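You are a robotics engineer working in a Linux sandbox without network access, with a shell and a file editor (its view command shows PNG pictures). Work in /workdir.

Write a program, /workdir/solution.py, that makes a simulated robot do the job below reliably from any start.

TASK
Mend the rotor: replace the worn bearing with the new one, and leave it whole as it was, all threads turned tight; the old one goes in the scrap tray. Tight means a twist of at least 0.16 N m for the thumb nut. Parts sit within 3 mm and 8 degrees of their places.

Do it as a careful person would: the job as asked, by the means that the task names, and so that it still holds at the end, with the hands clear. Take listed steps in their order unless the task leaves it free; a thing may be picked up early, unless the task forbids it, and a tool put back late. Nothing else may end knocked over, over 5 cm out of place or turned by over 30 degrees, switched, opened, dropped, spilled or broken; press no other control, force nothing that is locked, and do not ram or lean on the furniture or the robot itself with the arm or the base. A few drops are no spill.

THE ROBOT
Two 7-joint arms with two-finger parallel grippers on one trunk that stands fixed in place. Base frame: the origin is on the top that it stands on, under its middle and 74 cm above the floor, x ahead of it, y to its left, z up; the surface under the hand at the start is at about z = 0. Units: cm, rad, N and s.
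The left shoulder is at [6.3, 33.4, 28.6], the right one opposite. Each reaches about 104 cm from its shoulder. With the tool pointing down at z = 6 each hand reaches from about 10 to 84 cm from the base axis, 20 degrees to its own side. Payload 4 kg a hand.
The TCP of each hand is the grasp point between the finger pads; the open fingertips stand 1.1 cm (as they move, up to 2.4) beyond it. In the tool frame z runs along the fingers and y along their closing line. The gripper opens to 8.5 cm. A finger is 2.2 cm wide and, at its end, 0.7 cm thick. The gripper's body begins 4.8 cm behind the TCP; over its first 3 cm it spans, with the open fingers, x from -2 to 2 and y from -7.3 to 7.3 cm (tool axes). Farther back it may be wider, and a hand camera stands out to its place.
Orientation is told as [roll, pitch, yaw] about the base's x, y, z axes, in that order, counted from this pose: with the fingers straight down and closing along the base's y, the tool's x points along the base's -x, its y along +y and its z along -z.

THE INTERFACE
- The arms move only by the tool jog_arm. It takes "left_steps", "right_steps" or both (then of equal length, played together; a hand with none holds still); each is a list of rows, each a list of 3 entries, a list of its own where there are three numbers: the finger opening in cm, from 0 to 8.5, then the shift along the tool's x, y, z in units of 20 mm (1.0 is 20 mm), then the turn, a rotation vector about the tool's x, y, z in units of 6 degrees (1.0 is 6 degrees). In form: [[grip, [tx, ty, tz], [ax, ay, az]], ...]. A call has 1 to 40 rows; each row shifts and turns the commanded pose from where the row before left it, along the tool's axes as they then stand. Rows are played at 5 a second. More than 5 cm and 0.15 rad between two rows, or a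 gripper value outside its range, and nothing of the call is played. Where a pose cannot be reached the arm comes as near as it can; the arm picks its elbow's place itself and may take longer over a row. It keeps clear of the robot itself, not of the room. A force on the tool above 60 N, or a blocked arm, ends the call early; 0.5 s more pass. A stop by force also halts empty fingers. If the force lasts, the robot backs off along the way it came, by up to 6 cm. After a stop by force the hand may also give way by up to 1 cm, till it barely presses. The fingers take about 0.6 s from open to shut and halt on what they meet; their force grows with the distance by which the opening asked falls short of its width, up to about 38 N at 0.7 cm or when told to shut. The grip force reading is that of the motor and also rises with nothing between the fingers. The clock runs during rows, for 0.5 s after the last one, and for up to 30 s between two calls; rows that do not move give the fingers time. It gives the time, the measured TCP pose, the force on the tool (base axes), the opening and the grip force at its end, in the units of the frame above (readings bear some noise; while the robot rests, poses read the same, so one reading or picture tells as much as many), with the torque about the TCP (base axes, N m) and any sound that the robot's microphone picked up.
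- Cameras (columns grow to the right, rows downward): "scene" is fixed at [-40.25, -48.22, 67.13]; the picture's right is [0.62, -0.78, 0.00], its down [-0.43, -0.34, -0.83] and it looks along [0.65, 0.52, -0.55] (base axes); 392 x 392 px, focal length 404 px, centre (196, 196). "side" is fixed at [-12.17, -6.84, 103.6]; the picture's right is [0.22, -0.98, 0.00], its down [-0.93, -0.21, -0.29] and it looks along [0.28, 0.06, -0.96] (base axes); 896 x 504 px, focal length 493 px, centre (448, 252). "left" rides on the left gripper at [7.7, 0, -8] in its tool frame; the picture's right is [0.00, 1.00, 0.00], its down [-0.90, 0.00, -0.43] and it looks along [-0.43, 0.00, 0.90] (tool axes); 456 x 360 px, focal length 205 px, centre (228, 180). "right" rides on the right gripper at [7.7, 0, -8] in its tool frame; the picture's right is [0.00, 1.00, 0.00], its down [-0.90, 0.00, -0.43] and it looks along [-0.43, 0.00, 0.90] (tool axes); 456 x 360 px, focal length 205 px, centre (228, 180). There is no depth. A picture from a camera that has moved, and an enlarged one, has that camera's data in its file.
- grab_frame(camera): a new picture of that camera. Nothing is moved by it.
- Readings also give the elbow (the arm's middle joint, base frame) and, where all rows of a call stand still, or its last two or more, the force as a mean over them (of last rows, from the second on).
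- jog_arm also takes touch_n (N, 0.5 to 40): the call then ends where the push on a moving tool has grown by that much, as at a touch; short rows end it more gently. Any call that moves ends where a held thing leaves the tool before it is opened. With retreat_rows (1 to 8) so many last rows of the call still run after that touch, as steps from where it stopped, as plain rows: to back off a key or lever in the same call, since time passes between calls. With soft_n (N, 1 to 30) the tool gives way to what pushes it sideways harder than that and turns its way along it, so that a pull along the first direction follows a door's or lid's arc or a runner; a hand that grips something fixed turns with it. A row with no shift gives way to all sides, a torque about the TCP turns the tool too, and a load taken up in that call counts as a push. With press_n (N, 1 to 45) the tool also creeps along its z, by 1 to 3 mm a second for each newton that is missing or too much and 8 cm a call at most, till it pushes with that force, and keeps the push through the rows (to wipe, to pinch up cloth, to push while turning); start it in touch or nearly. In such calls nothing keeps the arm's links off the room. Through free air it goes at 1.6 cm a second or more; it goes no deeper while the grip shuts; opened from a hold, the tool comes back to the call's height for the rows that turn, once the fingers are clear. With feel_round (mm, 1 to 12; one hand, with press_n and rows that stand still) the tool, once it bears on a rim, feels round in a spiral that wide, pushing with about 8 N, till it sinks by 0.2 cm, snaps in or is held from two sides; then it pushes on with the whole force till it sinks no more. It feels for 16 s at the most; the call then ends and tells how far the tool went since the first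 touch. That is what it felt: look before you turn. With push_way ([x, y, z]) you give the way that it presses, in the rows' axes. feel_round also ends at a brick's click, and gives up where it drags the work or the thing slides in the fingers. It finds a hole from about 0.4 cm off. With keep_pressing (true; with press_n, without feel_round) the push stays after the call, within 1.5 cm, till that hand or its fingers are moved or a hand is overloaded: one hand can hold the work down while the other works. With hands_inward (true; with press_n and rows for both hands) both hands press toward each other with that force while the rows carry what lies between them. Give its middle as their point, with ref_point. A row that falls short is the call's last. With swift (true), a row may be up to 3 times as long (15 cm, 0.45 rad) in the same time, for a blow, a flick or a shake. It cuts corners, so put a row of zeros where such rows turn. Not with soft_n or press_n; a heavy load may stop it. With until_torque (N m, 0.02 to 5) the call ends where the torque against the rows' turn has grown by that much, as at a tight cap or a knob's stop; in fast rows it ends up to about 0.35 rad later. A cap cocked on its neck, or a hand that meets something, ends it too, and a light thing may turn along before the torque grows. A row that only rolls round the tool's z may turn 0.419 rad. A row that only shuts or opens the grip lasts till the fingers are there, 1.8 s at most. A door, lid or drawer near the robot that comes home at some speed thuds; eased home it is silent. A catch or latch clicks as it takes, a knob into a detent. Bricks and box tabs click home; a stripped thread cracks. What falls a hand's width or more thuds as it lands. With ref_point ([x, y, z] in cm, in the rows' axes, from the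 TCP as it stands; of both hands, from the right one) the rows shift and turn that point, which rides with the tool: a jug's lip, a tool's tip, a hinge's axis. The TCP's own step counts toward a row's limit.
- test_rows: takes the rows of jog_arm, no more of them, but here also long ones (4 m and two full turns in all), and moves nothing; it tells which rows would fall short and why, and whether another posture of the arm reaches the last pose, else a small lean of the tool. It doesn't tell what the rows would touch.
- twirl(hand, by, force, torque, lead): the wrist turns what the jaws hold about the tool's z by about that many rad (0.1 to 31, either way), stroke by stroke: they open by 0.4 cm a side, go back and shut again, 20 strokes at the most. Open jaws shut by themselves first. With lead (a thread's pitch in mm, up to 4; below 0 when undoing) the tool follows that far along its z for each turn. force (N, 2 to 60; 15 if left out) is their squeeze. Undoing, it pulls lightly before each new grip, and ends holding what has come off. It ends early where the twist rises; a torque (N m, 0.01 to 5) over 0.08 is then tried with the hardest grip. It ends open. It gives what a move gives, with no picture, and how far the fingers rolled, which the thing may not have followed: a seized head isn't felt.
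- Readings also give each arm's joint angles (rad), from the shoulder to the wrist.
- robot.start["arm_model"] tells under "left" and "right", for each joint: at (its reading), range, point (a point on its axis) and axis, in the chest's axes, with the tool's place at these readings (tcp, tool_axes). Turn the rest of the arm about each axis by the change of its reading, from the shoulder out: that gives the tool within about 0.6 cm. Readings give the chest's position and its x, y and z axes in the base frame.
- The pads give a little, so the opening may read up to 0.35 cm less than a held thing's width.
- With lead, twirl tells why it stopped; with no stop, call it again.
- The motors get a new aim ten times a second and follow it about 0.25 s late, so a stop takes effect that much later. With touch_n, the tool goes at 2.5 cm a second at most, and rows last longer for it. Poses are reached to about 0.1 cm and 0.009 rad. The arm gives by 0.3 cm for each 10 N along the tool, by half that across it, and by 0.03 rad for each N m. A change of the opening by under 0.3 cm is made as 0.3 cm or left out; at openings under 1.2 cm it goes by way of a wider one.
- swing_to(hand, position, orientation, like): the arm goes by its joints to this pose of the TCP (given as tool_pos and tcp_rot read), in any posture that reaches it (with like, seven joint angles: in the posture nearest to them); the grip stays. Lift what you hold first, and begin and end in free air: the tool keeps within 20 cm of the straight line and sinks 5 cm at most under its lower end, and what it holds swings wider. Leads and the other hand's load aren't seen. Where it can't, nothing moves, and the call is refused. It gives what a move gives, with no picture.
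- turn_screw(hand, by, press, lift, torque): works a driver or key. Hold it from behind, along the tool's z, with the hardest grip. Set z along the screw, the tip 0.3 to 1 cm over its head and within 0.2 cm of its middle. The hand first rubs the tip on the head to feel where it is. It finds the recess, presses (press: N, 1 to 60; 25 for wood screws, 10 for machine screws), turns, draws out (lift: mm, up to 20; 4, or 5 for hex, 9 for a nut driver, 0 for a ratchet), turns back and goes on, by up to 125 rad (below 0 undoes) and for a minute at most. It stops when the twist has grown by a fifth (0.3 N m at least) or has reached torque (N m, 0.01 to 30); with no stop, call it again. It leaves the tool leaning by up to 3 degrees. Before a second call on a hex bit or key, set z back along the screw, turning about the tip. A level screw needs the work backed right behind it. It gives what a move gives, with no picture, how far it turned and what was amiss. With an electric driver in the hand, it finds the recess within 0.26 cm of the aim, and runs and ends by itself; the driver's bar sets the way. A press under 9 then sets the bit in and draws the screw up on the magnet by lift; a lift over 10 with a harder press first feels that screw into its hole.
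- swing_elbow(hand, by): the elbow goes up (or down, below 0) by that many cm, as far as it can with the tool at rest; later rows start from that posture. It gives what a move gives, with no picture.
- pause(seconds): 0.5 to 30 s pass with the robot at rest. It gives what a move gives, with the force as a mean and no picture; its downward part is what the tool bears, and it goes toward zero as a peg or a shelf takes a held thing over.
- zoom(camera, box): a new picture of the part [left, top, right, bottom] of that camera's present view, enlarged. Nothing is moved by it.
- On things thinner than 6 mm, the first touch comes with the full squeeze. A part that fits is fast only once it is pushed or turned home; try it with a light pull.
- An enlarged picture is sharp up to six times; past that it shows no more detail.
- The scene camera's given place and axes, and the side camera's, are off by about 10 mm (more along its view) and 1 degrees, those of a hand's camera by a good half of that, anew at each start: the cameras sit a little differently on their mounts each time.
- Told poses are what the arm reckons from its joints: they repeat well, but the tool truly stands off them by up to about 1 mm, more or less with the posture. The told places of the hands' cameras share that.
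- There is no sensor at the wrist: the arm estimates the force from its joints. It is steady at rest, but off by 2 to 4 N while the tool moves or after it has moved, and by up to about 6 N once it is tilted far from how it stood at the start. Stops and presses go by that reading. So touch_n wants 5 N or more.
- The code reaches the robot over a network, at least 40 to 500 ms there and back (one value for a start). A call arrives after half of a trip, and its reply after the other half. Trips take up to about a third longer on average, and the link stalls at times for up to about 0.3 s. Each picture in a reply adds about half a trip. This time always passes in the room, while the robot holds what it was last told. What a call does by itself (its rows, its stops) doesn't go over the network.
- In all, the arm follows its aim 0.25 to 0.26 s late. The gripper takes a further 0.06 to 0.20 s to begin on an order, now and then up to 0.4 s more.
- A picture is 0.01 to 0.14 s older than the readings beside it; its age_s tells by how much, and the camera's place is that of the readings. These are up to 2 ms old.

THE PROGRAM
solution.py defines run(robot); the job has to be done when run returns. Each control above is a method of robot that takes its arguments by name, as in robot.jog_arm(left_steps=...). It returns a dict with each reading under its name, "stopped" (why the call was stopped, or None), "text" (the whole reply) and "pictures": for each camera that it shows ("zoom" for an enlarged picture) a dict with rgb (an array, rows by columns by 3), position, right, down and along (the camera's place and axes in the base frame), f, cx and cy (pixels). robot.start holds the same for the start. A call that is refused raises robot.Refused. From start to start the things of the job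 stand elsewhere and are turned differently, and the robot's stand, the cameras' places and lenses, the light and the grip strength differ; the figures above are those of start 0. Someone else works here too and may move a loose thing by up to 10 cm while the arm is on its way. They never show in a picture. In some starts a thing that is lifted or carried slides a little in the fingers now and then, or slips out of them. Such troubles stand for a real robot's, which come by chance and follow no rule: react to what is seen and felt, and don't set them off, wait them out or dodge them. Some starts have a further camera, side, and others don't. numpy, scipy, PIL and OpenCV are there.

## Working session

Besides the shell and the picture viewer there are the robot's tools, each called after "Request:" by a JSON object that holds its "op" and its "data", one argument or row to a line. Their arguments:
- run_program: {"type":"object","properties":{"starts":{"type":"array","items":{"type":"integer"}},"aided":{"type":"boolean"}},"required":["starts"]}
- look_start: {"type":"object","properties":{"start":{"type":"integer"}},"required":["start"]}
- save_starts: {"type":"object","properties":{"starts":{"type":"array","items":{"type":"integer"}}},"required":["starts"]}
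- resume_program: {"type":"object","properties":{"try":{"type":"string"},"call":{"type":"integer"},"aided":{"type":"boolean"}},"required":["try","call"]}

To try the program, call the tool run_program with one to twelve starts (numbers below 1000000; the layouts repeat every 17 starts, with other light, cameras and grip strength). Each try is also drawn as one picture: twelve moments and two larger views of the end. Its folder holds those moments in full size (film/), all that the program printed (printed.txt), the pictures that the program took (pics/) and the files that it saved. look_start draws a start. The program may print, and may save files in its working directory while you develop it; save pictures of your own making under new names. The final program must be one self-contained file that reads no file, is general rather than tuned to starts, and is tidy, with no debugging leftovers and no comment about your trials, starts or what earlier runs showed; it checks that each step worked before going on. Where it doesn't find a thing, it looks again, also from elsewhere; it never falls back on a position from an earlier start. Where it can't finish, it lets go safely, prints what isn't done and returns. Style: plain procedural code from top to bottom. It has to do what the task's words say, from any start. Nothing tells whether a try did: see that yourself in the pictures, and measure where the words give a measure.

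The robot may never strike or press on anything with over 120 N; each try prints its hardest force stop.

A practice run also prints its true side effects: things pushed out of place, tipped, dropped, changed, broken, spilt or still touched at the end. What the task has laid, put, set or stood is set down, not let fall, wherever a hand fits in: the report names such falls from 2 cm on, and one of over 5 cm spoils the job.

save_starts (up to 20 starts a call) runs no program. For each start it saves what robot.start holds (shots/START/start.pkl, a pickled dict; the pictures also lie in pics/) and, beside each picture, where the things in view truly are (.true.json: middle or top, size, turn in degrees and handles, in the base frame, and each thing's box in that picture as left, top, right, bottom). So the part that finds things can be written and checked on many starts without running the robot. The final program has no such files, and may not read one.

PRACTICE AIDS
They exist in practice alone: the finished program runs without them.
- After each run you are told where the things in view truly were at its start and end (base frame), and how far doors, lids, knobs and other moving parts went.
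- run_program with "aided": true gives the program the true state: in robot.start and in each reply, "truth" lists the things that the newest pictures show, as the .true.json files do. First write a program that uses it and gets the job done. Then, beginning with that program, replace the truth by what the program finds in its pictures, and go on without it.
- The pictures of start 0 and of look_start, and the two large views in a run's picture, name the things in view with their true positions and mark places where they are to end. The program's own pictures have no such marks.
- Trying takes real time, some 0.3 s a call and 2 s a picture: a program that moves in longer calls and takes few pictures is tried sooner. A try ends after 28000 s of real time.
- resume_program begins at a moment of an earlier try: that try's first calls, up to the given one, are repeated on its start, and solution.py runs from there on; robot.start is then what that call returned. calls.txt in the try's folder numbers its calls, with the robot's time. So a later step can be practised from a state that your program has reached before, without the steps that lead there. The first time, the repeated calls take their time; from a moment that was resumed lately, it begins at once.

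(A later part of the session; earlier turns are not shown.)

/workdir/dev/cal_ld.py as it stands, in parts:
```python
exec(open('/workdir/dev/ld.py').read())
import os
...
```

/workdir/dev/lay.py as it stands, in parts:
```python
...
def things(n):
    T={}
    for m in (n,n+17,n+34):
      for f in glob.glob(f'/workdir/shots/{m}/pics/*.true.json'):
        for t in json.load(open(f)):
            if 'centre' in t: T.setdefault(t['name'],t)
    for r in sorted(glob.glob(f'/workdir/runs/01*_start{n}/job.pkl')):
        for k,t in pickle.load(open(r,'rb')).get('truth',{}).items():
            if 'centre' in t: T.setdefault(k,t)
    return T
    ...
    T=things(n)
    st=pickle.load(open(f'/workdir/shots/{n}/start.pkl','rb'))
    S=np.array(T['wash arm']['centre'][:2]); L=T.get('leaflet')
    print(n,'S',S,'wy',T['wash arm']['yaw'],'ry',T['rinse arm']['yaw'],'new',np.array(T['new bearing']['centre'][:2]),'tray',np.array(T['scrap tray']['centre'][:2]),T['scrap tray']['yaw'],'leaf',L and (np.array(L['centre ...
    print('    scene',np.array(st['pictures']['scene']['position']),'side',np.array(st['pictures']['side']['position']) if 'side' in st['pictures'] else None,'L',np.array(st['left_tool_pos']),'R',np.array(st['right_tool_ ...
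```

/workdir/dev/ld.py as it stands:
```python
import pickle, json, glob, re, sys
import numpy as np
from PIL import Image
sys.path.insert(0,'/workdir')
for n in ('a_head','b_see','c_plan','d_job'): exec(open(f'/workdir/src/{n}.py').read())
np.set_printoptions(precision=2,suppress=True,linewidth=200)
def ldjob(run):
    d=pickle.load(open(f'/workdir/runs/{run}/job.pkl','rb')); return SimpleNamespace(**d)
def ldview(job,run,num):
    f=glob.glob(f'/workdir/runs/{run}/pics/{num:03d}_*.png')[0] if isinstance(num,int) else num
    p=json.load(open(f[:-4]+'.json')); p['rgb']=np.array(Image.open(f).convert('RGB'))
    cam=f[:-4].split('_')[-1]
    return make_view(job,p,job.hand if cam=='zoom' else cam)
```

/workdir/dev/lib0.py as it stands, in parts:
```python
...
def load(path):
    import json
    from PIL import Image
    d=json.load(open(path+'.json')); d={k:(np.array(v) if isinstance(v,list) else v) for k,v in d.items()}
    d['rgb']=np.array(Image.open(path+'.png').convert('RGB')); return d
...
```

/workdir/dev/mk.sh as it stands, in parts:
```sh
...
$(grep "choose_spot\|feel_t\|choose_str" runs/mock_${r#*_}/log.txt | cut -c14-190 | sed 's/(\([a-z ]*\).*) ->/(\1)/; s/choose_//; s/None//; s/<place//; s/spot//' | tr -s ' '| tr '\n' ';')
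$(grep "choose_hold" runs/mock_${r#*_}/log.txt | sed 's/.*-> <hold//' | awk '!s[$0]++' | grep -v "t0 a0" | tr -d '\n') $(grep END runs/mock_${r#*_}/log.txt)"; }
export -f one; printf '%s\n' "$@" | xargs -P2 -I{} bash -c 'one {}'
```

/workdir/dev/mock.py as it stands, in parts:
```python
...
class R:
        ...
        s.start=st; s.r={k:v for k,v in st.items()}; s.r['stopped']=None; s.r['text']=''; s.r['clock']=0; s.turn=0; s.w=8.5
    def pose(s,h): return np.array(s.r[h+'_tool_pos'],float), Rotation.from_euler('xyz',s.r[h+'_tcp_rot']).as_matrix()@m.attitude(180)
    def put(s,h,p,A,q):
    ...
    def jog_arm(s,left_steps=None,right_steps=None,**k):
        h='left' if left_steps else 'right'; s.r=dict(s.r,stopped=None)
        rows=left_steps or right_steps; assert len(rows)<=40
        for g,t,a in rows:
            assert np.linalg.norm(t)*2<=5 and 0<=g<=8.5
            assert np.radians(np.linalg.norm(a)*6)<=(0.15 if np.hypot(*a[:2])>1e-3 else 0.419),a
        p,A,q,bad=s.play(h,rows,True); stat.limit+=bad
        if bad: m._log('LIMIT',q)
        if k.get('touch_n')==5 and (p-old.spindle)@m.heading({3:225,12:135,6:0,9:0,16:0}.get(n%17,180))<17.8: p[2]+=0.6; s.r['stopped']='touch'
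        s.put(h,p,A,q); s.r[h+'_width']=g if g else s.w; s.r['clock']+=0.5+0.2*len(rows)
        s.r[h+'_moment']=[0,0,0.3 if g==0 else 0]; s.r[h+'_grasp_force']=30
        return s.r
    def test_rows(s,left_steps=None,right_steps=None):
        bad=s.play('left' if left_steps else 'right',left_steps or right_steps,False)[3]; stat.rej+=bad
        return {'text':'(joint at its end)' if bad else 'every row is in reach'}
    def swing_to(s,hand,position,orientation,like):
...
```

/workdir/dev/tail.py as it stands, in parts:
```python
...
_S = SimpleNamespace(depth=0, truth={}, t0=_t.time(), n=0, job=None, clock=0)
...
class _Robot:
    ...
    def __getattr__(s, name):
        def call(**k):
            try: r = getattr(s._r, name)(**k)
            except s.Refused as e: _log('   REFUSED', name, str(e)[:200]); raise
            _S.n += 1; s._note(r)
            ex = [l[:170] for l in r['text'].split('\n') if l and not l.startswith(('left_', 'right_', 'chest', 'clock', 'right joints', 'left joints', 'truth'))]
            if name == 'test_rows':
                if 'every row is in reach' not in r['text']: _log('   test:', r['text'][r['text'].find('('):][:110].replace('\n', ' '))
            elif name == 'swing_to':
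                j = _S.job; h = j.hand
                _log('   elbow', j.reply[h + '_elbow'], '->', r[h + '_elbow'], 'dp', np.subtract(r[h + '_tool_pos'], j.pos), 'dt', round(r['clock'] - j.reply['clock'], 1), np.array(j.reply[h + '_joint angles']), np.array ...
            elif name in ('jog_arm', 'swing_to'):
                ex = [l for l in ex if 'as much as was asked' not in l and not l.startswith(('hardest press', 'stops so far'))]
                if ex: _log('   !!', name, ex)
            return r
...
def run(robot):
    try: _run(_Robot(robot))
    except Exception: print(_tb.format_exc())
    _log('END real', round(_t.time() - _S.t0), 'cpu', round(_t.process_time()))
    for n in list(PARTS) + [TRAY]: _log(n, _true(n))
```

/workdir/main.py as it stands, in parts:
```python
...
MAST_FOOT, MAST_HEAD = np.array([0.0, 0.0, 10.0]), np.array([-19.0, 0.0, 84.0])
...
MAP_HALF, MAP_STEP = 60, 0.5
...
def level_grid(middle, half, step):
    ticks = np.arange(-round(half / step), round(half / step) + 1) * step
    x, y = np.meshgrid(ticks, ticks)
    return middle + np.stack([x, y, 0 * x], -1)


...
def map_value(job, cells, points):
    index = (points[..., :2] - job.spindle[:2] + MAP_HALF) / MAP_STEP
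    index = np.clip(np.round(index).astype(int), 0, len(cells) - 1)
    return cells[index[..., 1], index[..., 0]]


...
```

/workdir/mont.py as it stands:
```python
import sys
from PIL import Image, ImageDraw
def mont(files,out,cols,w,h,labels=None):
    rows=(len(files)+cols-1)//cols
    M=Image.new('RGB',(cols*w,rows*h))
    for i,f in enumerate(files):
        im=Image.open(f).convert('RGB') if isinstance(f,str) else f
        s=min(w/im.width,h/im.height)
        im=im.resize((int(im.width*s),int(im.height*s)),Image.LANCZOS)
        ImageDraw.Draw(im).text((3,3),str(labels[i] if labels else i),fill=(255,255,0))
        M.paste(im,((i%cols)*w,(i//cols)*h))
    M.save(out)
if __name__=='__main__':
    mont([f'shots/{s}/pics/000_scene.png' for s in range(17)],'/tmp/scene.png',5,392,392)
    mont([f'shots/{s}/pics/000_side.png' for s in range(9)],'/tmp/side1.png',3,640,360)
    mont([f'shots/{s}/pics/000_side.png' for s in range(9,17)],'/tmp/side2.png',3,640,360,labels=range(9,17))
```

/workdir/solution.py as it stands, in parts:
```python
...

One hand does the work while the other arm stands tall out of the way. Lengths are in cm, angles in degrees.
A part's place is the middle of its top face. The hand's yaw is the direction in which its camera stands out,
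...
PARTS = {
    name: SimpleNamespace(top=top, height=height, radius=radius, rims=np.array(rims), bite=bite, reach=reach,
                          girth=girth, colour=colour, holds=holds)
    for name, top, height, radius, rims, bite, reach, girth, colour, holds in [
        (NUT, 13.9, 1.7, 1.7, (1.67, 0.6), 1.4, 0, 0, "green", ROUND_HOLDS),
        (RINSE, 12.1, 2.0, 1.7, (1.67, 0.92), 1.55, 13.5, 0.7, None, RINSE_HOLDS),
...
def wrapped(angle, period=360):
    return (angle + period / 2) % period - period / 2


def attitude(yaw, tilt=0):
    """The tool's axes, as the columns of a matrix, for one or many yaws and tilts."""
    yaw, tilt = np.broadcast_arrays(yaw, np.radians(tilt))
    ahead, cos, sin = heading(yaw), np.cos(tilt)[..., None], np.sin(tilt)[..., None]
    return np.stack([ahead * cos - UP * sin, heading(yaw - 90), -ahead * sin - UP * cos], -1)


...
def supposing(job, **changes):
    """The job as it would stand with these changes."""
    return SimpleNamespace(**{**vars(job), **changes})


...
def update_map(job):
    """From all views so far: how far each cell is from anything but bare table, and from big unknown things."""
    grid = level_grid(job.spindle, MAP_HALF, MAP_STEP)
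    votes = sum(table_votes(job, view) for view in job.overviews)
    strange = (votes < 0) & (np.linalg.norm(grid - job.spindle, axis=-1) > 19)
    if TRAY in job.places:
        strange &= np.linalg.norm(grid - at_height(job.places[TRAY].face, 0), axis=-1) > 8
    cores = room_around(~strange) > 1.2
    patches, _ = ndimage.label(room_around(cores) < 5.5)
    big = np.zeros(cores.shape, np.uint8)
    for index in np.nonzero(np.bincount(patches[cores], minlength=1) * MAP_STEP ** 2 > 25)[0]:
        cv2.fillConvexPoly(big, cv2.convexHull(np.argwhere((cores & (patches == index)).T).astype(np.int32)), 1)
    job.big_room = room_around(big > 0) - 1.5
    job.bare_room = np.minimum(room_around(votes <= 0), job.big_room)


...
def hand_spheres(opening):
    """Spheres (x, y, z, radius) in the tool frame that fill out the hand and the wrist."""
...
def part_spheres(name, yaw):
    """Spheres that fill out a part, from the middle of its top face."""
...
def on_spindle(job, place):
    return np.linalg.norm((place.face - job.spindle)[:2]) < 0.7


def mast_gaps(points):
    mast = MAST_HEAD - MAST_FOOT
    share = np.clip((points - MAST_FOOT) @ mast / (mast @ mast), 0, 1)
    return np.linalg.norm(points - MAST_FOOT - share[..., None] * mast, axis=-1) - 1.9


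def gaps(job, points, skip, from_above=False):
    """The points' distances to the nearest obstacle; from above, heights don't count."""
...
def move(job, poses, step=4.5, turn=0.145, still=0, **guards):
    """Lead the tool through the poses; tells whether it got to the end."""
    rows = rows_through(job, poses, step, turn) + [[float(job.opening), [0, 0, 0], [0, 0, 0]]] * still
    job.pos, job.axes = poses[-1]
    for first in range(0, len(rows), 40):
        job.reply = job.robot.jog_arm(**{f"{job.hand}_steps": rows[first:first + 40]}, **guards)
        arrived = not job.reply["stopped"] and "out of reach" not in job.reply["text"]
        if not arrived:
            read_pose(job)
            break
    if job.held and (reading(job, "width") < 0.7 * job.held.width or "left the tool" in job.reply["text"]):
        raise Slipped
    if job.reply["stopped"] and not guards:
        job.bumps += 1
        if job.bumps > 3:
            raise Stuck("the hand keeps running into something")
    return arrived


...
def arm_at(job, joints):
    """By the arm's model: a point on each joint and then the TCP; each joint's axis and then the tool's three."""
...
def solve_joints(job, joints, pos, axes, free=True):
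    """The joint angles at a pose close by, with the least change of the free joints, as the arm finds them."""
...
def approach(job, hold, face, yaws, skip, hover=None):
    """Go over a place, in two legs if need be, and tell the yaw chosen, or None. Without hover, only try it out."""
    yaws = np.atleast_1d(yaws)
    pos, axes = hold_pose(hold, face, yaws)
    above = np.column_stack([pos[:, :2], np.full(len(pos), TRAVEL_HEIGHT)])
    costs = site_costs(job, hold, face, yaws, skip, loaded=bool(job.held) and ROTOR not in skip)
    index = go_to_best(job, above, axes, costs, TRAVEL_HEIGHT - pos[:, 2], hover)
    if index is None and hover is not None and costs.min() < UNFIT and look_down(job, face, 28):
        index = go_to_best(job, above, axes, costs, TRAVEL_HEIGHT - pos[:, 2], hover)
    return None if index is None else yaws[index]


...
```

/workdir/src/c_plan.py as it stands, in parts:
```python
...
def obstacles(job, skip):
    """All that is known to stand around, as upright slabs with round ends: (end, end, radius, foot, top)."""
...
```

```bash
cd /workdir; cat > dev/sim.py <<'E'
"""Kinematic test of the planner on synthetic layouts: sim.py SEED [patch]; seeds below 17 are the real layouts."""
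import sys, pickle, glob, os, io, contextlib, time; sys.path[:0]=['/workdir','/workdir/dev']
seed=int(sys.argv[1]); OUT=f'/tmp/sim/{seed}'; os.makedirs(OUT,exist_ok=True); os.chdir(OUT)
import numpy as np, cv2, importlib.util
from types import SimpleNamespace as NS
from scipy.spatial.transform import Rotation
spec=importlib.util.spec_from_file_location('m',os.environ.get('PROG','/workdir/solution.py')); m=importlib.util.module_from_spec(spec); spec.loader.exec_module(m)
H,UP=m.heading,m.UP
REAL=pickle.load(open('/workdir/dev/real_layouts.pkl','rb'))
def Rz(a): return Rotation.from_euler('z',a,degrees=True).as_matrix()
def seg(P,a,b):
    d=b-a; s=np.clip((P-a)@d/max(d@d,1e-9),0,1); return np.linalg.norm(P-a-s[...,None]*d,axis=-1)
def box(P,c,ax,half):
    q=abs((P-c)@ax)-half; return np.linalg.norm(np.maximum(q,0),axis=-1)+np.minimum(q.max(-1),0)
def flat(c,yaw,half): return lambda P: box(P*[1,1,0],c*[1,1,0],Rz(yaw),np.r_[half,9])
def sample_layout(rng):
    while 1:
        leaf=np.array([rng.uniform(36,42.5) if rng.random()<.85 else rng.uniform(28,36),rng.uniform(-13,13),0]); ly=-90+rng.uniform(-12,12)
        tray=np.array([rng.uniform(3,19),rng.uniform(14,34) if rng.random()<.9 else rng.uniform(4,14),0]); ty=-90+rng.uniform(-45,45)
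        new=np.array([rng.uniform(-5,23),rng.uniform(-27,12),0])
        L,T=flat(leaf,ly,[21,9.7]),flat(tray,ty,[6,4.5])
        ring=tray+np.array([[x,y,0] for x in np.linspace(-6,6,5) for y in np.linspace(-4.5,4.5,5)])@Rz(ty).T
        rot=lambda P: np.minimum(seg(P,-14*H(90.),14*H(90.))-1.7,np.linalg.norm(P,axis=-1)-6)
        if L(ring).min()<1 or L(new)<5 or T(new)<3.5 or rot(new)<2 or np.linalg.norm(ring,axis=1).min()<9: continue
        if (leaf+np.array([[x,y,0] for x in(-21,21) for y in(-9.7,9.7)])@Rz(ly).T)[:,0].max()>53.5: continue
        odd=seed%4!=0
        c=[(x,y,a) for x in np.arange(-9.8,26,5) for y in range(-30,31,5) for a in (0,45,-45,180,180,135,-135)] if odd else [(-9.8,y,0) for y in (5,5,5,-5,0,10,-10)]
        for i in rng.permutation(len(c)):
            x,y,a=c[i]; O=np.array([x,y,0.]); R=Rz(a); feet=O+np.array([[0,0,0],[6,33,0],[6,-33,0]])@R.T
            B=lambda P:(P-O)@R
            if (feet[:,0]<-12.5).any() or (feet[:,0]>46).any() or (abs(feet[:,1])>58).any(): continue
            if min(L(feet).min(),T(feet).min(),np.linalg.norm(feet-new,axis=1).min()-2.1)<6.2 or np.linalg.norm(feet,axis=1).min()<9.2: continue
            if np.linalg.norm(feet-[40.5,-50,0],axis=1).min()<12: continue
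            if seg(feet,-14*H(90.),14*H(90.)).min()<8.8: continue
            rb=-13*H(115.)
            if seg(feet[1:],rb,-rb).min()<5.2: continue
            if B(np.zeros(3))[0]<3 or B(new)[0]<-1 or B(tray)[0]<0 or np.linalg.norm(O)>28: continue
            if (O+R@m.MAST_HEAD)[0]>48: continue
            return NS(O=O,a=a,leaf=leaf,ly=ly,tray=tray,ty=ty,new=new,ry=25 if rng.random()<.85 else 2)
def fk(st,h,q): return m.arm_at(NS(robot=NS(start=st),hand=h),q)
def links(P): return np.vstack([np.linspace(P[1],P[3],9),np.linspace(P[3],P[5],7)[1:],np.linspace(P[5],P[5]+(P[7]-P[5])*.62,5)[1:]])
def world_gaps(W,P):
    """true distances of base-frame points to the things that the program doesn't model exactly"""
    Q=P@W.R.T+W.O; ax=Rz(W.ly); back=Rz(W.ly+90)[:,0]; up=back*19.3+UP*26.5; n=up/np.linalg.norm(up)
    board=box(Q,W.leaf+13.25*UP,np.column_stack([ax[:,0],n,np.cross(ax[:,0],n)]),np.array([21,16.4,.15]))
    return dict(leaf=np.minimum(board,box(Q,W.leaf,ax,np.array([21,9.65,.3]))),wall=np.minimum(54-Q[...,0],67-Q[...,1]),
                tub=np.maximum(np.linalg.norm((Q-[40.5,-50,0])[...,:2],axis=-1)-5.9,Q[...,2]-11))
rng=np.random.default_rng(seed)
while 1:
    W=NS(**REAL[seed]) if seed<17 else sample_layout(rng); W.R=Rz(W.a); B=lambda P:(P-W.O)@W.R
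    for n in [seed] if seed<17 else rng.permutation(34):
        st=pickle.load(open(f'/workdir/shots/{n}/start.pkl','rb'))
        P=np.vstack([np.vstack([links(fk(st,h,st[h+'_joint angles'])[0]),st[h+'_tool_pos']]) for h in('left','right')])
        mid=(st['left_tool_pos'][1]+st['right_tool_pos'][1])/2
        if seed<17 or (min(v.min() for v in world_gaps(W,P).values())>6 and abs(mid-B(np.zeros(3))[1]-2)<22): break
    else: continue
    break
if seed>=17:
    r=REAL[n%17]
    for c in('scene','side'):
        if c in st['pictures']: st['pictures'][c]['position']=B(Rz(r['a'])@st['pictures'][c]['position']+r['O'])
    if rng.random()<.5: st['pictures'].pop('side',None)
S=B(np.zeros(3)); wy=m.wrapped(90-W.a,180); YAW={m.WASH:wy,m.RINSE:wy+W.ry}; NEWP=B(W.new); TRAYP=NS(face=B(W.tray)+2.6*UP,yaw=W.ty-W.a)
HEAD=(np.array([-19,-7,90.]),np.array([-19,7,90.]))
def render(h,rob):
    p,A=rob.pose(h); lens=m._S.job.lenses[h]; o=p+A@lens.origin; ax=A@lens.axes; k=2
    u,v=np.meshgrid((np.arange(228)+.5)*k-228,(np.arange(180)+.5)*k-180); d=(np.stack([u/205,v/205,1+0*u],-1)@ax.T)@W.R.T; ow=W.R@o+W.O
    img=np.full((180,228,3),70,np.uint8); dep=np.full((180,228),1e3)
    def plane(c,a1,a2,h1,h2,col):
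        nn=np.cross(a1,a2); t=((c-ow)@nn)/(d@nn+1e-12); Q=ow+d*t[...,None]-c
        ok=(t>0)&(t<dep)&(abs(Q@a1)<h1)&(abs(Q@a2)<h2); dep[ok]=t[ok]; img[ok]=col
    X,Y,Z=np.eye(3); back=Rz(W.ly+90)[:,0]; up=back*19.3+UP*26.5
    plane(np.array([17.5,0,0]),X,Y,35,65,60); plane(54*X,Y,Z,300,200,140); plane(67*Y,X,Z,300,200,140); plane(np.array([10,-115,0]),X,Y,45,40,160)
    plane(W.leaf+13.25*UP,Rz(W.ly)[:,0],up/np.linalg.norm(up),21,16.4,(200,195,180)); plane(W.leaf+.2*UP,Rz(W.ly)[:,0],back,21,9.65,(170,165,150))
    for z in(.4,1.5,2.6): plane(W.tray+z*UP,Rz(W.ty)[:,0],Rz(W.ty)[:,1],6,4.5,(160,30,30))
    sp=[(q,4.4,200) for hh in('left','right') for P in [fk(st,hh,rob.r[hh+'_joint angles'])[0]] for q in np.vstack([np.linspace(P[0]*[1,1,0],P[1],9),links(P)[:15 if hh==h else 99]])]
    sp+=[(B(np.array([40.5,-50,z])),5.6,190) for z in(2,6)]+[(np.array([0,0,2.]),5,150),(NEWP+.6*UP,2.1,(30,50,160)),(S,5,130)]
    for nm,pl in m._S.job.places.items() if len(m._S.job.places)>3 else [(nm,NS(face=S+m.PARTS[nm].top*UP,yaw=YAW.get(nm,0))) for nm in m.STACK]:
        if nm in m.PARTS: sp+=[(pl.face+q[:3],q[3],150) for q in m.part_spheres(nm,pl.yaw)]
    for q,r,col in sp:
        c=W.R@q+W.O-ow; dd=(d*d).sum(-1); t=d@c/dd; ok=(t>0)&(t<dep+r)&(c@c-t*t*dd<r*r); img[ok]=col; dep[ok]=np.minimum(dep[ok],t[ok])
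    return dict(rgb=cv2.resize(img,(456,360)),position=o,right=ax[:,0],down=ax[:,1],along=ax[:,2],f=205,cx=228,cy=180)
MIN={}; stat=NS(swings=0,limit=0,rej=0,oor=0,bad=[])
def note(k,v,j,rob):
    if v<MIN.get(k,(99,))[0]: MIN[k]=(round(float(v),1),m._S.n,j.held.name if j.held else '')
MARGIN=float(os.environ.get('MARGIN',2.0))
class R:
    class Refused(Exception): pass
    def __init__(s): s.start=st; s.r=dict(st,stopped=None,text='',clock=0); s.w=8.5
    def pose(s,h): return np.array(s.r[h+'_tool_pos'],float), Rotation.from_euler('xyz',s.r[h+'_tcp_rot']).as_matrix()@m.attitude(180)
    def put(s,h,p,A,q):
        s.r=dict(s.r); s.r[h+'_tool_pos']=p.tolist(); s.r[h+'_tcp_rot']=Rotation.from_matrix(A@m.attitude(180).T).as_euler('xyz').tolist()
        s.r[h+'_joint angles']=list(q); s.r[h+'_elbow']=fk(st,h,q)[0][3].round(1).tolist()
    def others(s,h):
        o='left' if h=='right' else 'right'; P=fk(st,o,s.r[o+'_joint angles'])[0]
        return [(P[0]*[1,1,0],P[1],4.6),(P[1],P[3],4.5),(P[3],P[5],4.3),(P[5],P[7],4.0)]
    def selfgap(s,h,P,p,A,oth):
        hs=m.hand_spheres(5); hs=hs[hs[:,2]<-6]; pts=np.vstack([links(P)[4:],p+hs[:,:3]@A.T]); r=np.r_[np.full(15,4.3),hs[:,3]]
        g=np.min([seg(pts,a,b)-rr for a,b,rr in oth],0)-r
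        b=np.min([m.mast_gaps(pts),seg(pts,*HEAD)-5,seg(pts,*m.MAST_BAR)-2],0)-r; b[:8]+=3   # the elbow can dodge
        own=(seg(pts,P[0]*[1,1,0],P[1])-4.6-r)[11:]+1
        return g.min(),min(b.min(),own.min())
    def watch(s,j,P,p,A,g):
        pts,r=m.hand_spheres(max(g,j.held.width if j.held else 0)),None
        if j.held:
            ld=m.part_spheres(j.held.name,-j.held.skew); ld[:,:3]=j.held.offset+ld[:,:3]@m.attitude(0,j.held.tilt); pts=np.vstack([pts,ld])
        r=np.r_[pts[:,3],np.full(19,4.3)]; pts=np.vstack([p+pts[:,:3]@A.T,links(P)])
        for k,v in world_gaps(W,pts).items(): note(k,(v-r).min(),j,s)
        if p[2]>19.2 and j.spindle is not None and np.linalg.norm((p+A@(j.held.offset if j.held else np.zeros(3))-S)[:2])>1:
            t=m.supposing(j,spindle=S,places=j.places or {nm:NS(face=S+m.PARTS[nm].top*UP,yaw=YAW.get(nm,0)) for nm in m.STACK})
            note('room',(m.gaps(t,pts[:-19],[])-r[:-19]).min(),j,s)
    def play(s,h,rows,real):
        p,A=s.pose(h); j=m.supposing(m._S.job,hand=h); q=np.array(s.r[h+'_joint angles']); rg=np.array(st['arm_model'][h]['range']); oth=s.others(h)
        g0=np.minimum(s.selfgap(h,fk(st,h,q)[0],p,A,oth),MARGIN)-.05
        for i,(g,t,a) in enumerate(rows):
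            k=int(max(np.linalg.norm(t)*2/4,np.linalg.norm(a)*6/10))+1; p0,A0=p,A
            for f in np.arange(1,k+1)/k:
                p1=p0+A0@np.array(t)*2*f; A1=A0@Rotation.from_rotvec(np.radians(np.array(a)*6*f)).as_matrix()
                q1=m.solve_joints(j,q,p1,A1); lim=(q1<rg[:,0])|(q1>rg[:,1])
                if lim.any(): q1=m.solve_joints(j,np.clip(q1,rg[:,0],rg[:,1]),p1,A1,~lim)
                P,Ln=fk(st,h,q1); miss=np.linalg.norm(P[7]-p1)>1 or Rotation.from_matrix(A1@Ln[7:]).magnitude()>.06
                gs=s.selfgap(h,P,p1,A1,oth)
                why='joint at its end' if miss or ((q1<rg[:,0]-.05)|(q1>rg[:,1]+.05)).any() else 'other arm' if gs[0]<g0[0] else 'body' if gs[1]<g0[1] else None
                if why: return p,A,q,f'(row {i}: {why})'
                p,A,q=p1,A1,q1
                if real: s.watch(j,P,p,A,g)
        return p,A,q,None
    def jog_arm(s,left_steps=None,right_steps=None,**k):
        h='left' if left_steps else 'right'; s.r=dict(s.r,stopped=None); rows=left_steps or right_steps; assert len(rows)<=40
        for g,t,a in rows:
            assert np.linalg.norm(t)*2<=5 and 0<=g<=8.5
            assert np.radians(np.linalg.norm(a)*6)<=(0.15 if np.hypot(*a[:2])>1e-3 else 0.419),a
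        p,A,q,bad=s.play(h,rows,True); stat.oor+=bool(bad); j=m._S.job
        s.r['text']='out of reach '+bad if bad else ''
        if k.get('touch_n')==5 and not bad:
            w=W.R@(p+A@(j.held.offset if j.held else 1.5*np.eye(3)[2]))+W.O
            if -17.5<w[0]<52.5 and abs(w[1])<65: p[2]+=0.6; s.r['stopped']='touch'
        s.put(h,p,A,q); s.r[h+'_width']=g if g else s.w; s.r['clock']+=0.5+0.2*len(rows)
        s.r[h+'_moment']=[0,0,0.3 if g==0 else 0]; s.r[h+'_grasp_force']=30
        return s.r
    def test_rows(s,left_steps=None,right_steps=None):
        bad=s.play('left' if left_steps else 'right',left_steps or right_steps,False)[3]; stat.rej+=bool(bad)
        return {'text':bad or 'every row is in reach'}
    def swing_to(s,hand,position,orientation,like):
        j=m._S.job; p,A=np.array(position),Rotation.from_euler('xyz',orientation).as_matrix()@m.attitude(180); q=np.array(like); q0=np.array(s.r[hand+'_joint angles']); rg=np.array(st['arm_model'][hand]['range'])
        for _ in range(3): q=m.solve_joints(j,q,p,A)
        if ((q<rg[:,0])|(q>rg[:,1])).any() or min(s.selfgap(hand,fk(st,hand,q)[0],p,A,s.others(hand)))<1: raise s.Refused('range')
        for f in np.linspace(0,1,7): P,Ln=fk(st,hand,q0+(q-q0)*f); s.watch(j,P,P[7],Ln[7:].T,j.opening)
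        stat.swings+=1; s.put(hand,p,A,q); s.r['clock']+=2; s.r['text']=''; return s.r
    def grab_frame(s,camera):
        f=sys._getframe()
        while f and f.f_code.co_name!='look_down': f=f.f_back
        return {'pictures':{camera:render(camera,s)} if f else st['pictures'],'text':''}
    def zoom(s,camera,box): return {'pictures':{'zoom':st['pictures'][camera]},'text':''}
rob=R()
def after(name,fn):
    f=getattr(m,name); setattr(m,name,lambda job,*a,**k: fn(f,job,*a,**k))
def grip(f,job,hold): rob.w=hold.width; return f(job,hold)
after('grip',grip)
def let_go(f,job):
    nm=job.held.name; f(job); pl=job.places[nm]
    if not m.on_spindle(job,pl):
        sp=m.part_spheres(nm,pl.yaw); w=W.R@pl.face+W.O; g=min((v-sp[:,3]).min() for v in world_gaps(W,pl.face+sp[:,:3]).values())
        note('edge',min(w[0]+17.5,52.5-w[0],65-abs(w[1]))-m.PARTS[nm].radius,job,rob)
        if g<0: stat.bad.append('laid on sth '+nm)
after('let_go',let_go)
m.find_face=lambda job,view,name,guess,search: guess
m.arm_yaw=lambda job,views,name,face,guess=None,span=0: YAW[name] if guess is None else guess
m.find_tray=lambda job,view,guess: NS(**vars(TRAYP))
def sight(job,s,search): s.append(0); job.spindle=S
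m.sight_nut=sight
m.best_spots=lambda job,views,name: [{m.NUT:S,m.TRAY:TRAYP.face,m.NEW:NEWP+1.2*UP}.get(name,S)]
cnt=[0]
def free(job): cnt[0]+=1; return cnt[0]==4
m.nut_is_free=free
_nj=m.new_job
def nj(robot): j=_nj(robot); m._S.job=j; j.white={h:np.ones(3,np.float32) for h in('left','right','scene','side')}; return j
m.new_job=nj
_dump=m._dump; m._pk=NS(dump=lambda *a:0)
if len(sys.argv)>2: exec(open(sys.argv[2]).read())
out=io.StringIO()
with contextlib.redirect_stdout(out): m.run(rob)
j=m._S.job; txt=out.getvalue().strip().replace('\n',' | ')
d={k:v for k,v in vars(j).items() if k not in('robot','reply','overviews')}; d.update(W=W,S=S,NEWP=NEWP,TRAYP=TRAYP,YAW=YAW); pickle.dump(d,open('end.pkl','wb'))
flags=[f'{k}={v}' for k,v in MIN.items() if v[0]<{'room':.6,'edge':0}.get(k,1.0)]+stat.bad
ok='mended' in txt
line=f"{seed:4d} {'ok  ' if ok and not flags else 'RISK' if ok else 'FAIL'} stand({W.O[0]:.0f},{W.O[1]:.0f},{W.a:.0f}) S({S[0]:.0f},{S[1]:.0f}) {j.hand[0]} t={rob.r['clock']:.0f} n={m._S.n} rej={stat.rej} oor={stat.oor} cpu={time.process_time():.0f} {' '.join(flags)} {txt.replace('The rotor is mended and the worn bearing lies in the scrap tray.','').split('Not done')[0][-260:]}"
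open('line.txt','w').write(line+'\n'); print(line)
E
python3 - <<'E'
import sys; sys.path.insert(0,'/workdir/dev')
from lay import *
def rot(a): a=np.radians(a); return np.array([[np.cos(a),-np.sin(a)],[np.sin(a),np.cos(a)]])
out=[]
for n in range(17):
    T=things(n); S=np.array(T['wash arm']['centre'][:2]); a=-(T['wash arm']['yaw']+90); R=rot(a)
    W=lambda p:np.r_[R@(np.array(p[:2])-S),0]
    out.append(dict(O=W([0,0]),a=a,leaf=W(T['leaflet']['centre']),ly=T['leaflet']['yaw']+a,tray=W(T['scrap tray']['centre']),ty=T['scrap tray']['yaw']+a,new=W(T['new bearing']['centre']),ry=T['rinse arm']['yaw']-T['wash arm']['yaw']))
pickle.dump(out,open('/workdir/dev/real_layouts.pkl','wb'))
E
cat > dev/sim.sh <<'E'
#!/bin/bash
# sim.sh SEEDS...   (PROG=file, PATCH=file)
export OMP_NUM_THREADS=1 OPENBLAS_NUM_THREADS=1
cp ${PROG:-/workdir/solution.py} /tmp/prog_$$.py; export PROG=/tmp/prog_$$.py
printf '%s\n' "$@" | xargs -P2 -I{} bash -c 'timeout 900 python3 /workdir/dev/sim.py {} $PATCH 2>&1 | tail -3 | cut -c1-420'
E
chmod +x dev/sim.sh; cat dev/src_026pre/*.py dev/tail.py > /tmp/pre.py; time PROG=/tmp/pre.py dev/sim.sh 0 3 6 12 13 16
```

```text
   0 FAIL stand(-10,5,-0) S(10,-5) l t=39 n=42 rej=0 oor=0 cpu=2  ault={j.mount_fault[j.hand]*[1,1,1,100,100,100]} rinse {j.seats[RINSE].yaw} {_true(RINSE)} wash {j.seats[WASH].yaw} {_true(WASH)}" + _dump(j)) |                                                                            ~~~~~~~~~~~~~^^^^^^^^ | KeyError: 'left'
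   3 FAIL stand(10,25,-45) S(11,-25) l t=38 n=35 rej=0 oor=0 cpu=3  ault={j.mount_fault[j.hand]*[1,1,1,100,100,100]} rinse {j.seats[RINSE].yaw} {_true(RINSE)} wash {j.seats[WASH].yaw} {_true(WASH)}" + _dump(j)) |                                                                            ~~~~~~~~~~~~~^^^^^^^^ | KeyError: 'left'
   6 FAIL stand(15,10,-180) S(15,10) r t=40 n=42 rej=0 oor=0 cpu=3  ult={j.mount_fault[j.hand]*[1,1,1,100,100,100]} rinse {j.seats[RINSE].yaw} {_true(RINSE)} wash {j.seats[WASH].yaw} {_true(WASH)}" + _dump(j)) |                                                                            ~~~~~~~~~~~~~^^^^^^^^ | KeyError: 'right'
  12 FAIL stand(10,-15,45) S(3,18) r t=41 n=48 rej=6 oor=0 cpu=4  ult={j.mount_fault[j.hand]*[1,1,1,100,100,100]} rinse {j.seats[RINSE].yaw} {_true(RINSE)} wash {j.seats[WASH].yaw} {_true(WASH)}" + _dump(j)) |                                                                            ~~~~~~~~~~~~~^^^^^^^^ | KeyError: 'right'
  13 FAIL stand(-10,0,-0) S(10,0) l t=43 n=44 rej=0 oor=0 cpu=2  ault={j.mount_fault[j.hand]*[1,1,1,100,100,100]} rinse {j.seats[RINSE].yaw} {_true(RINSE)} wash {j.seats[WASH].yaw} {_true(WASH)}" + _dump(j)) |                                                                            ~~~~~~~~~~~~~^^^^^^^^ | KeyError: 'left'
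  16 FAIL stand(10,-5,-180) S(10,-5) l t=41 n=43 rej=0 oor=0 cpu=2  ault={j.mount_fault[j.hand]*[1,1,1,100,100,100]} rinse {j.seats[RINSE].yaw} {_true(RINSE)} wash {j.seats[WASH].yaw} {_true(WASH)}" + _dump(j)) |                                                                            ~~~~~~~~~~~~~^^^^^^^^ | KeyError: 'left'
real	0m9.895s
user	0m16.523s
sys	0m0.990s
```

```bash
cd /workdir; sed -i 's/def sight(job,s,search): s.append(0); job.spindle=S/def sight(job,s,search): s.append(0); job.spindle=S; job.mount_fault[job.hand]=np.zeros(6)/' dev/sim.py; time PROG=/tmp/pre.py dev/sim.sh $(seq 0 16) | sort -n; for r in runs/02[45]*; do s=${r#*start}; echo "L$((s%17)) $s other=$(grep -c 'test:.*other arm' $r/log.txt) body=$(grep -c "test:.*body" $r/log.txt) $(grep change_hands $r/log.txt | head -1 | sed 's/.*change_hands//')"; done | sort -t L -k2 -n | paste - - -
```

```text
   0 ok   stand(-10,5,-0) S(10,-5) l t=430 n=383 rej=0 oor=0 cpu=16  
   1 ok   stand(-10,5,-0) S(10,-5) l t=410 n=377 rej=0 oor=0 cpu=19  
   2 ok   stand(-10,5,-0) S(10,-5) l t=442 n=395 rej=3 oor=0 cpu=17  
   3 RISK stand(10,25,-45) S(11,-25) l t=548 n=615 rej=143 oor=1 cpu=67 wall=(0.3, 327, 'worn bearing') room=(-6.4, 331, 'worn bearing') 
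   4 ok   stand(-10,5,-0) S(10,-5) l t=421 n=384 rej=0 oor=0 cpu=15  
   5 ok   stand(-10,5,-0) S(10,-5) l t=411 n=373 rej=0 oor=0 cpu=19  
   6 FAIL stand(15,10,-180) S(15,10) l t=209 n=726 rej=501 oor=1 cpu=42  With the right hand there is no room to lay down the rinse arm. | With the left hand the scrap tray is nowhere to be seen. | Stopped: neither hand can do the job. | 
   7 ok   stand(-10,-5,-0) S(10,5) r t=423 n=380 rej=0 oor=0 cpu=17  
   8 ok   stand(-10,5,-0) S(10,-5) l t=423 n=383 rej=0 oor=0 cpu=17  
   9 ok   stand(15,0,-180) S(15,0) l t=513 n=470 rej=0 oor=0 cpu=23  
  10 ok   stand(-10,-5,-0) S(10,5) r t=398 n=384 rej=12 oor=0 cpu=16  
  11 ok   stand(-10,5,-0) S(10,-5) l t=437 n=399 rej=0 oor=0 cpu=18  
  12 RISK stand(10,-15,45) S(3,18) r t=525 n=547 rej=89 oor=1 cpu=56 leaf=(-1.9, 347, '') room=(0.3, 487, 'rinse arm') 
  13 ok   stand(-10,0,-0) S(10,0) l t=425 n=388 rej=3 oor=0 cpu=15  
  14 ok   stand(-10,5,-0) S(10,-5) l t=425 n=383 rej=0 oor=0 cpu=15  
  15 ok   stand(-10,-5,-0) S(10,5) r t=442 n=431 rej=0 oor=0 cpu=20  
  16 FAIL stand(10,-5,-180) S(10,-5) r t=162 n=240 rej=54 oor=2 cpu=34  With the left hand there is no room to lay down the slide ring. | With the right hand the nut isn't where it seemed to be. | Stopped: neither hand can do the job. | 
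L0 102 other=0 body=0 (left)	L1 103 other=0 body=0 (left)	L2 104 other=0 body=0 (left)
L3 105 other=3 body=9 (left)	L3 122 other=0 body=2 (left)	L4 106 other=0 body=0 (left)
L5 107 other=5 body=0 (left)	L6 108 other=0 body=0 (right)	L7 109 other=0 body=0 (right)
L8 110 other=1 body=0 (left)	L9 111 other=0 body=0 (left)	L9 94 other=0 body=0 (left)
L10 95 other=56 body=0 (right)	L11 96 other=0 body=0 (left)	L12 114 other=24 body=12 (right)
L12 131 other=24 body=14 (right)	L12 97 other=1 body=0 (right)	L13 115 other=0 body=0 (left)
L13 132 other=0 body=0 (right)	L13 98 other=0 body=0 (left)	L14 99 other=0 body=0 (left)
L15 100 other=0 body=0 (right)	L16 101 other=0 body=0 (left)	L16 118 other=17 body=0 (left)
real	3m49.712s
user	7m6.161s
sys	0m3.108s
```

```bash
cd /tmp/sim; for s in 3 6 16; do echo == $s; grep "test:\|!!" $s/log.txt | sed 's/^ *[0-9.]* #[0-9]* *//; s/[0-9]\+/N/g' | sort | uniq -c; done; grep -v "test:" 6/log.txt | cut -c1-200 | sed -n 28,75p; grep "choose_spot\|feel_table" /workdir/runs/025_start108/log.txt | cut -c1-170
```

```text
== 3
      1 !! jog_arm ['out of reach (row N: other arm)']
    131 test: (row N: body)
     12 test: (row N: other arm)
== 6
      1 !! jog_arm ['out of reach (row N: other arm)']
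     17 test: (row N: body)
    484 test: (row N: other arm)
== 16
      2 !! jog_arm ['out of reach (row N: other arm)']
     16 test: (row N: body)
     38 test: (row N: other arm)
  45.8 #56     choose_hold(worn bearing, <place [15.2 10.   4.7] 0.0>, [rotor]) -> <hold worn bearing t-30 a0 s0> 
  45.8 #57       approach(<hold new bearing t-30 a0 s0>, [15.2 10.   4.7], <(24,)>, [rotor]) -> 180.00 q=[ 0.82  0.09  0.17  2.11 -0.27  1.32  2.65]
  45.8 #57     choose_hold(new bearing, <place [15.2 10.   4.7] 0.0>, [rotor]) -> <hold new bearing t-30 a0 s0> 
  45.8 #58       approach(<hold thumb nut t0 a0 s0>, [15.2 10.  13.9], <(7,)>, [rotor]) -> 137.93 q=[ 0.82  0.09  0.17  2.11 -0.27  1.32  2.65]
  45.8 #61     choose_strokes() -> None <hold thumb nut t0 a0 s0> [-32.07 187.93]
  50.1 #65       approach(<hold wash arm t0 a3.8 s180>, [15.2 10.   7.3], [90.], [rotor], 99) -> 90.00 q=[ 1.42  0.35  0.11  1.83 -0.05  0.97  0.28]
  50.1 #66       approach(<hold wash arm t0 a3.8 s180>, [29.2 20.   2.6], [450.], [wash arm]) -> 450.00 q=[ 1.42  0.35  0.11  1.83 -0.05  0.97  0.28]
  53.3 #69         approach(<hold slide ring t0 a0 s0>, [35.65 22.44  0.8 ], <(24,)>, [thumb nut,rinse arm,slide ring], 2.00) -> 90.00 q=[ 1.13  1.01  0.13  1.09 -0.12  1.05  0.57]
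  56.7 #71         lower(2.40) -> -0.60 p=[35.65 22.44  1.8 ] F=[0. 0. 0.] M=[0.  0.  0.3] w=8.5 g=30.0 
  58.6 #72       feel_table([35.65 22.44  2.6 ]) -> False 
  61.2 #75       approach(<hold wash arm t0 a3.8 s180>, [15.2 10.   7.3], [90.], [rotor], 99) -> 90.00 q=[ 1.43  0.35  0.12  1.83 -0.05  0.97  0.28]
  61.2 #76       approach(<hold wash arm t0 a3.8 s180>, [31.2 14.   2.6], [435.], [wash arm]) -> 435.00 q=[ 1.43  0.35  0.12  1.83 -0.05  0.97  0.28]
  64.4 #79         approach(<hold slide ring t0 a0 s0>, [37.65 16.44  0.8 ], <(24,)>, [thumb nut,rinse arm,slide ring], 2.00) -> 90.00 q=[ 1.07  0.92  0.14  1.29 -0.14  0.94  0.67]
  67.8 #81         lower(2.40) -> -0.60 p=[37.65 16.44  1.8 ] F=[0. 0. 0.] M=[0.  0.  0.3] w=8.5 g=30.0 
  69.7 #82       feel_table([37.65 16.44  2.6 ]) -> False 
  72.3 #85       approach(<hold wash arm t0 a3.8 s180>, [15.2 10.   7.3], [90.], [rotor], 99) -> 90.00 q=[ 1.44  0.35  0.13  1.83 -0.05  0.97  0.29]
  72.3 #86       approach(<hold wash arm t0 a3.8 s180>, [27.2 20.   2.6], [465.], [wash arm]) -> 465.00 q=[ 1.44  0.35  0.13  1.83 -0.05  0.97  0.29]
  75.5 #89         approach(<hold slide ring t0 a0 s0>, [33.65 22.44  0.8 ], <(24,)>, [thumb nut,rinse arm,slide ring], 2.00) -> 90.00 q=[ 1.17  0.99  0.14  1.14 -0.14  1.03  0.55]
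  78.9 #91         lower(2.40) -> -0.60 p=[33.65 22.44  1.8 ] F=[0. 0. 0.] M=[0.  0.  0.3] w=8.5 g=30.0 
  80.8 #92       feel_table([33.65 22.44  2.6 ]) -> False 
  83.4 #95       approach(<hold wash arm t0 a3.8 s180>, [15.2 10.   7.3], [90.], [rotor], 99) -> 90.00 q=[ 1.45  0.35  0.15  1.83 -0.06  0.97  0.29]
  83.4 #96       approach(<hold wash arm t0 a3.8 s180>, [31.2 10.   2.6], [435.], [wash arm]) -> 435.00 q=[ 1.45  0.35  0.15  1.83 -0.06  0.97  0.29]
  86.8 #99         approach(<hold slide ring t0 a0 s0>, [37.96  8.63  0.8 ], <(24,)>, [thumb nut,rinse arm,slide ring], 2.00) -> 60.00 q=[ 1.06  0.81  0.25  1.56 -0.25  0.8   0.34]
  90.2 #101        lower(2.40) -> -0.60 p=[37.96  8.63  1.8 ] F=[0. 0. 0.] M=[0.  0.  0.3] w=8.5 g=30.0 
  92.1 #102      feel_table([37.96  8.63  2.6 ]) -> False 
  94.9 #105      approach(<hold wash arm t0 a3.8 s180>, [15.2 10.   7.3], [90.], [rotor], 99) -> 90.00 q=[ 1.46  0.35  0.16  1.83 -0.06  0.97  0.3 ]
  94.9 #106      approach(<hold wash arm t0 a3.8 s180>, [27.2 16.   2.6], [450.], [wash arm]) -> 450.00 q=[ 1.46  0.35  0.16  1.83 -0.06  0.97  0.3 ]
  97.9 #109        approach(<hold slide ring t0 a0 s0>, [33.65 18.44  0.8 ], <(24,)>, [thumb nut,rinse arm,slide ring], 2.00) -> 90.00 q=[ 1.16  0.91  0.16  1.31 -0.16  0.93  0.61]
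 101.3 #111        lower(2.40) -> -0.60 p=[33.65 18.44  1.8 ] F=[0. 0. 0.] M=[0.  0.  0.3] w=8.5 g=30.0 
 103.2 #112      feel_table([33.65 18.44  2.6 ]) -> False 
 105.6 #115      approach(<hold wash arm t0 a3.8 s180>, [15.2 10.   7.3], [90.], [rotor], 99) -> 90.00 q=[ 1.46  0.35  0.17  1.83 -0.07  0.98  0.3 ]
 105.6 #116      approach(<hold wash arm t0 a3.8 s180>, [29.2 10.   2.6], [435.], [wash arm]) -> 435.00 q=[ 1.46  0.35  0.17  1.83 -0.07  0.98  0.3 ]
 108.8 #119        approach(<hold slide ring t0 a0 s0>, [35.96  8.63  0.8 ], <(24,)>, [thumb nut,rinse arm,slide ring], 2.00) -> 60.00 q=[ 1.1   0.79  0.26  1.61 -0.27  0.77  0.32]
 112.2 #121        lower(2.40) -> -0.60 p=[35.96  8.63  1.8 ] F=[0. 0. 0.] M=[0.  0.  0.3] w=8.5 g=30.0 
 114.1 #122      feel_table([35.96  8.63  2.6 ]) -> False 
 116.7 #125      approach(<hold wash arm t0 a3.8 s180>, [15.2 10.   7.3], [90.], [rotor], 99) -> 90.00 q=[ 1.47  0.35  0.18  1.83 -0.07  0.98  0.31]
 116.7 #126      approach(<hold wash arm t0 a3.8 s180>, [27.2 12.   2.6], [450.], [wash arm]) -> 450.00 q=[ 1.47  0.35  0.18  1.83 -0.07  0.98  0.31]
 119.7 #129        approach(<hold slide ring t0 a0 s0>, [33.65 14.44  0.8 ], <(24,)>, [thumb nut,rinse arm,slide ring], 2.00) -> 90.00 q=[ 1.14  0.85  0.18  1.46 -0.18  0.85  0.66]
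 123.1 #131        lower(2.40) -> -0.60 p=[33.65 14.44  1.8 ] F=[0. 0. 0.] M=[0.  0.  0.3] w=8.5 g=30.0 
 125.0 #132      feel_table([33.65 14.44  2.6 ]) -> False 
 127.4 #135      approach(<hold wash arm t0 a3.8 s180>, [15.2 10.   7.3], [90.], [rotor], 99) -> 90.00 q=[ 1.48  0.35  0.19  1.83 -0.08  0.98  0.31]
 127.4 #136      approach(<hold wash arm t0 a3.8 s180>, [27.2  8.   2.6], [450.], [wash arm]) -> 450.00 q=[ 1.48  0.35  0.19  1.83 -0.08  0.98  0.31]
 130.6 #139        approach(<hold slide ring t0 a0 s0>, [33.96  6.63  0.8 ], <(24,)>, [thumb nut,rinse arm,slide ring], 2.00) -> 75.00 q=[ 1.1   0.75  0.23  1.71 -0.24  0.71  0.56]
 134.0 #141        lower(2.40) -> -0.60 p=[33.96  6.63  1.8 ] F=[0. 0. 0.] M=[0.  0.  0.3] w=8.5 g=30.0 
 135.9 #142      feel_table([33.96  6.63  2.6 ]) -> False 
 138.5 #145      approach(<hold wash arm t0 a3.8 s180>, [15.2 10.   7.3], [90.], [rotor], 99) -> 90.00 q=[ 1.48  0.35  0.2   1.83 -0.08  0.98  0.31]
 138.5 #146      approach(<hold wash arm t0 a3.8 s180>, [23.2 30.   2.6], [465.], [wash arm]) -> 465.00 q=[ 1.48  0.35  0.2   1.83 -0.08  0.98  0.31]
 141.9 #149        approach(<hold slide ring t-30 a0 s0>, [29.65 32.44  0.8 ], <(24,)>, [thumb nut,rinse arm,slide ring], 2.00) -> 105.00 q=[ 0.97  0.96 -0.17  1.37 -0.5   0.49  1.2 ]
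  75.7 #81       feel_table([35.7  22.43  2.6 ]) -> False 
  88.3 #91       feel_table([36.02  4.59  2.6 ]) -> False 
 100.8 #101      feel_table([33.7  20.43  2.6 ]) -> False 
 113.1 #111      feel_table([35.7  14.43  2.6 ]) -> False 
 124.8 #121      feel_table([31.7  20.43  2.6 ]) -> True 
 127.5 #125    choose_spot(<hold wash arm t0 a3.8 s0>) -> True <place [25.26 19.97  2.6 ] 105.0>
 140.3 #135      feel_table([33.04 -6.26  2.  ]) -> True 
 143.3 #139    choose_spot(<hold rinse arm t0 a0 s180>) -> True <place [29.26 -2.03  2.  ] 225.0>
 145.7 #143    choose_spot(<hold thumb nut t0 a0 s0>) -> True <place [ 3.26 15.97  1.7 ] 0.0>
 159.6 #153      feel_table([ 34.45 -17.93   0.8 ]) -> False 
 172.1 #163      feel_table([ 32.45 -15.93   0.8 ]) -> True 
 175.3 #167    choose_spot(<hold slide ring t0 a0 s0>) -> True <place [ 29.26 -12.03   0.8 ] 0.0>
 188.6 #178      feel_table([-6.48 21.1   2.  ]) -> True 
 192.7 #182    choose_spot(<hold spacer t0 a0 s0>) -> True <place [-2.74 19.97  2.  ] 0.0>
```

```bash
cd /workdir; sed -i 's/if -17.5<w\[0\]<52.5 and/if -17.5-.7*(not j.held)<w[0]<52.5 and/' dev/sim.py
cat > dev/simshow.py <<'E'
"""simshow.py SEED|RUN ... -> /tmp/a.png"""
exec(open('/workdir/dev/ld.py').read())
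from mont import mont
REAL=pickle.load(open('/workdir/dev/real_layouts.pkl','rb'))
def Rz(a): return Rotation.from_euler('z',a,degrees=True).as_matrix()
ims=[];labs=[]
for r in sys.argv[1:]:
    if r.isdigit(): job=SimpleNamespace(**pickle.load(open(f'/tmp/sim/{r}/end.pkl','rb'))); W=job.W; lab=open(f'/tmp/sim/{r}/line.txt').read()[:80]
    else: job=ldjob(r); W=SimpleNamespace(**REAL[int(r.split('start')[1])%17]); W.R=Rz(W.a); lab=r+job.hand
    k=0.25; grid=level_grid(job.spindle,MAP_HALF,k); im=np.zeros(grid.shape[:2]+(3,),np.uint8)
    if job.bare_room is not None: im[map_value(job,job.bare_room,grid)>0]=(30,80,30); im[map_value(job,job.big_room,grid)<0]=(120,40,40)
    px=lambda p:(int((p[0]-job.spindle[0]+MAP_HALF)/k),int((p[1]-job.spindle[1]+MAP_HALF)/k)); B=lambda P:(P-W.O)@W.R
    def poly(P,col): cv2.polylines(im,[cv2.convexHull(np.array([px(p) for p in P]))],True,col,1)
    poly(B(np.array([[x,y,0] for x in(-17.5,52.5) for y in(-65,65)])),(128,128,128))
    poly(B(W.leaf+np.array([[x,y,0] for x in(-21,21) for y in(-9.65,9.65)])@Rz(W.ly).T),(255,200,200))
    for P,col in ((job.table,(255,255,0)),(job.table+job.indoors,(255,0,255))):
        if len(P)>3: poly(P,col)
    for t,col in((supposing(job,reserved=job.spots,places={}),(0,200,255)),(supposing(job,reserved=job.seats),(255,255,255))):
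      for a,b,rr,f,t in obstacles(t,[]):
        cv2.line(im,px(a),px(b),col,1)
        for e in (a,b): cv2.circle(im,px(e),int(rr/k),col,1)
    cv2.circle(im,px(job.bases[job.hand]),8,(255,255,0),-1); cv2.line(im,px(MAST_FOOT),px(MAST_HEAD),(100,100,255),2)
    if r.isdigit(): cv2.circle(im,px(job.NEWP),8,(60,100,255),-1)
    ims.append(Image.fromarray(im[::-1])); labs.append(lab)
mont(ims,'/tmp/a.png',4 if len(ims)>6 else 3,481,481,labels=labs)
E
python3 dev/simshow.py 6 16 12 025_start108 025_start118 025_start131
```

```text
(no output)
```

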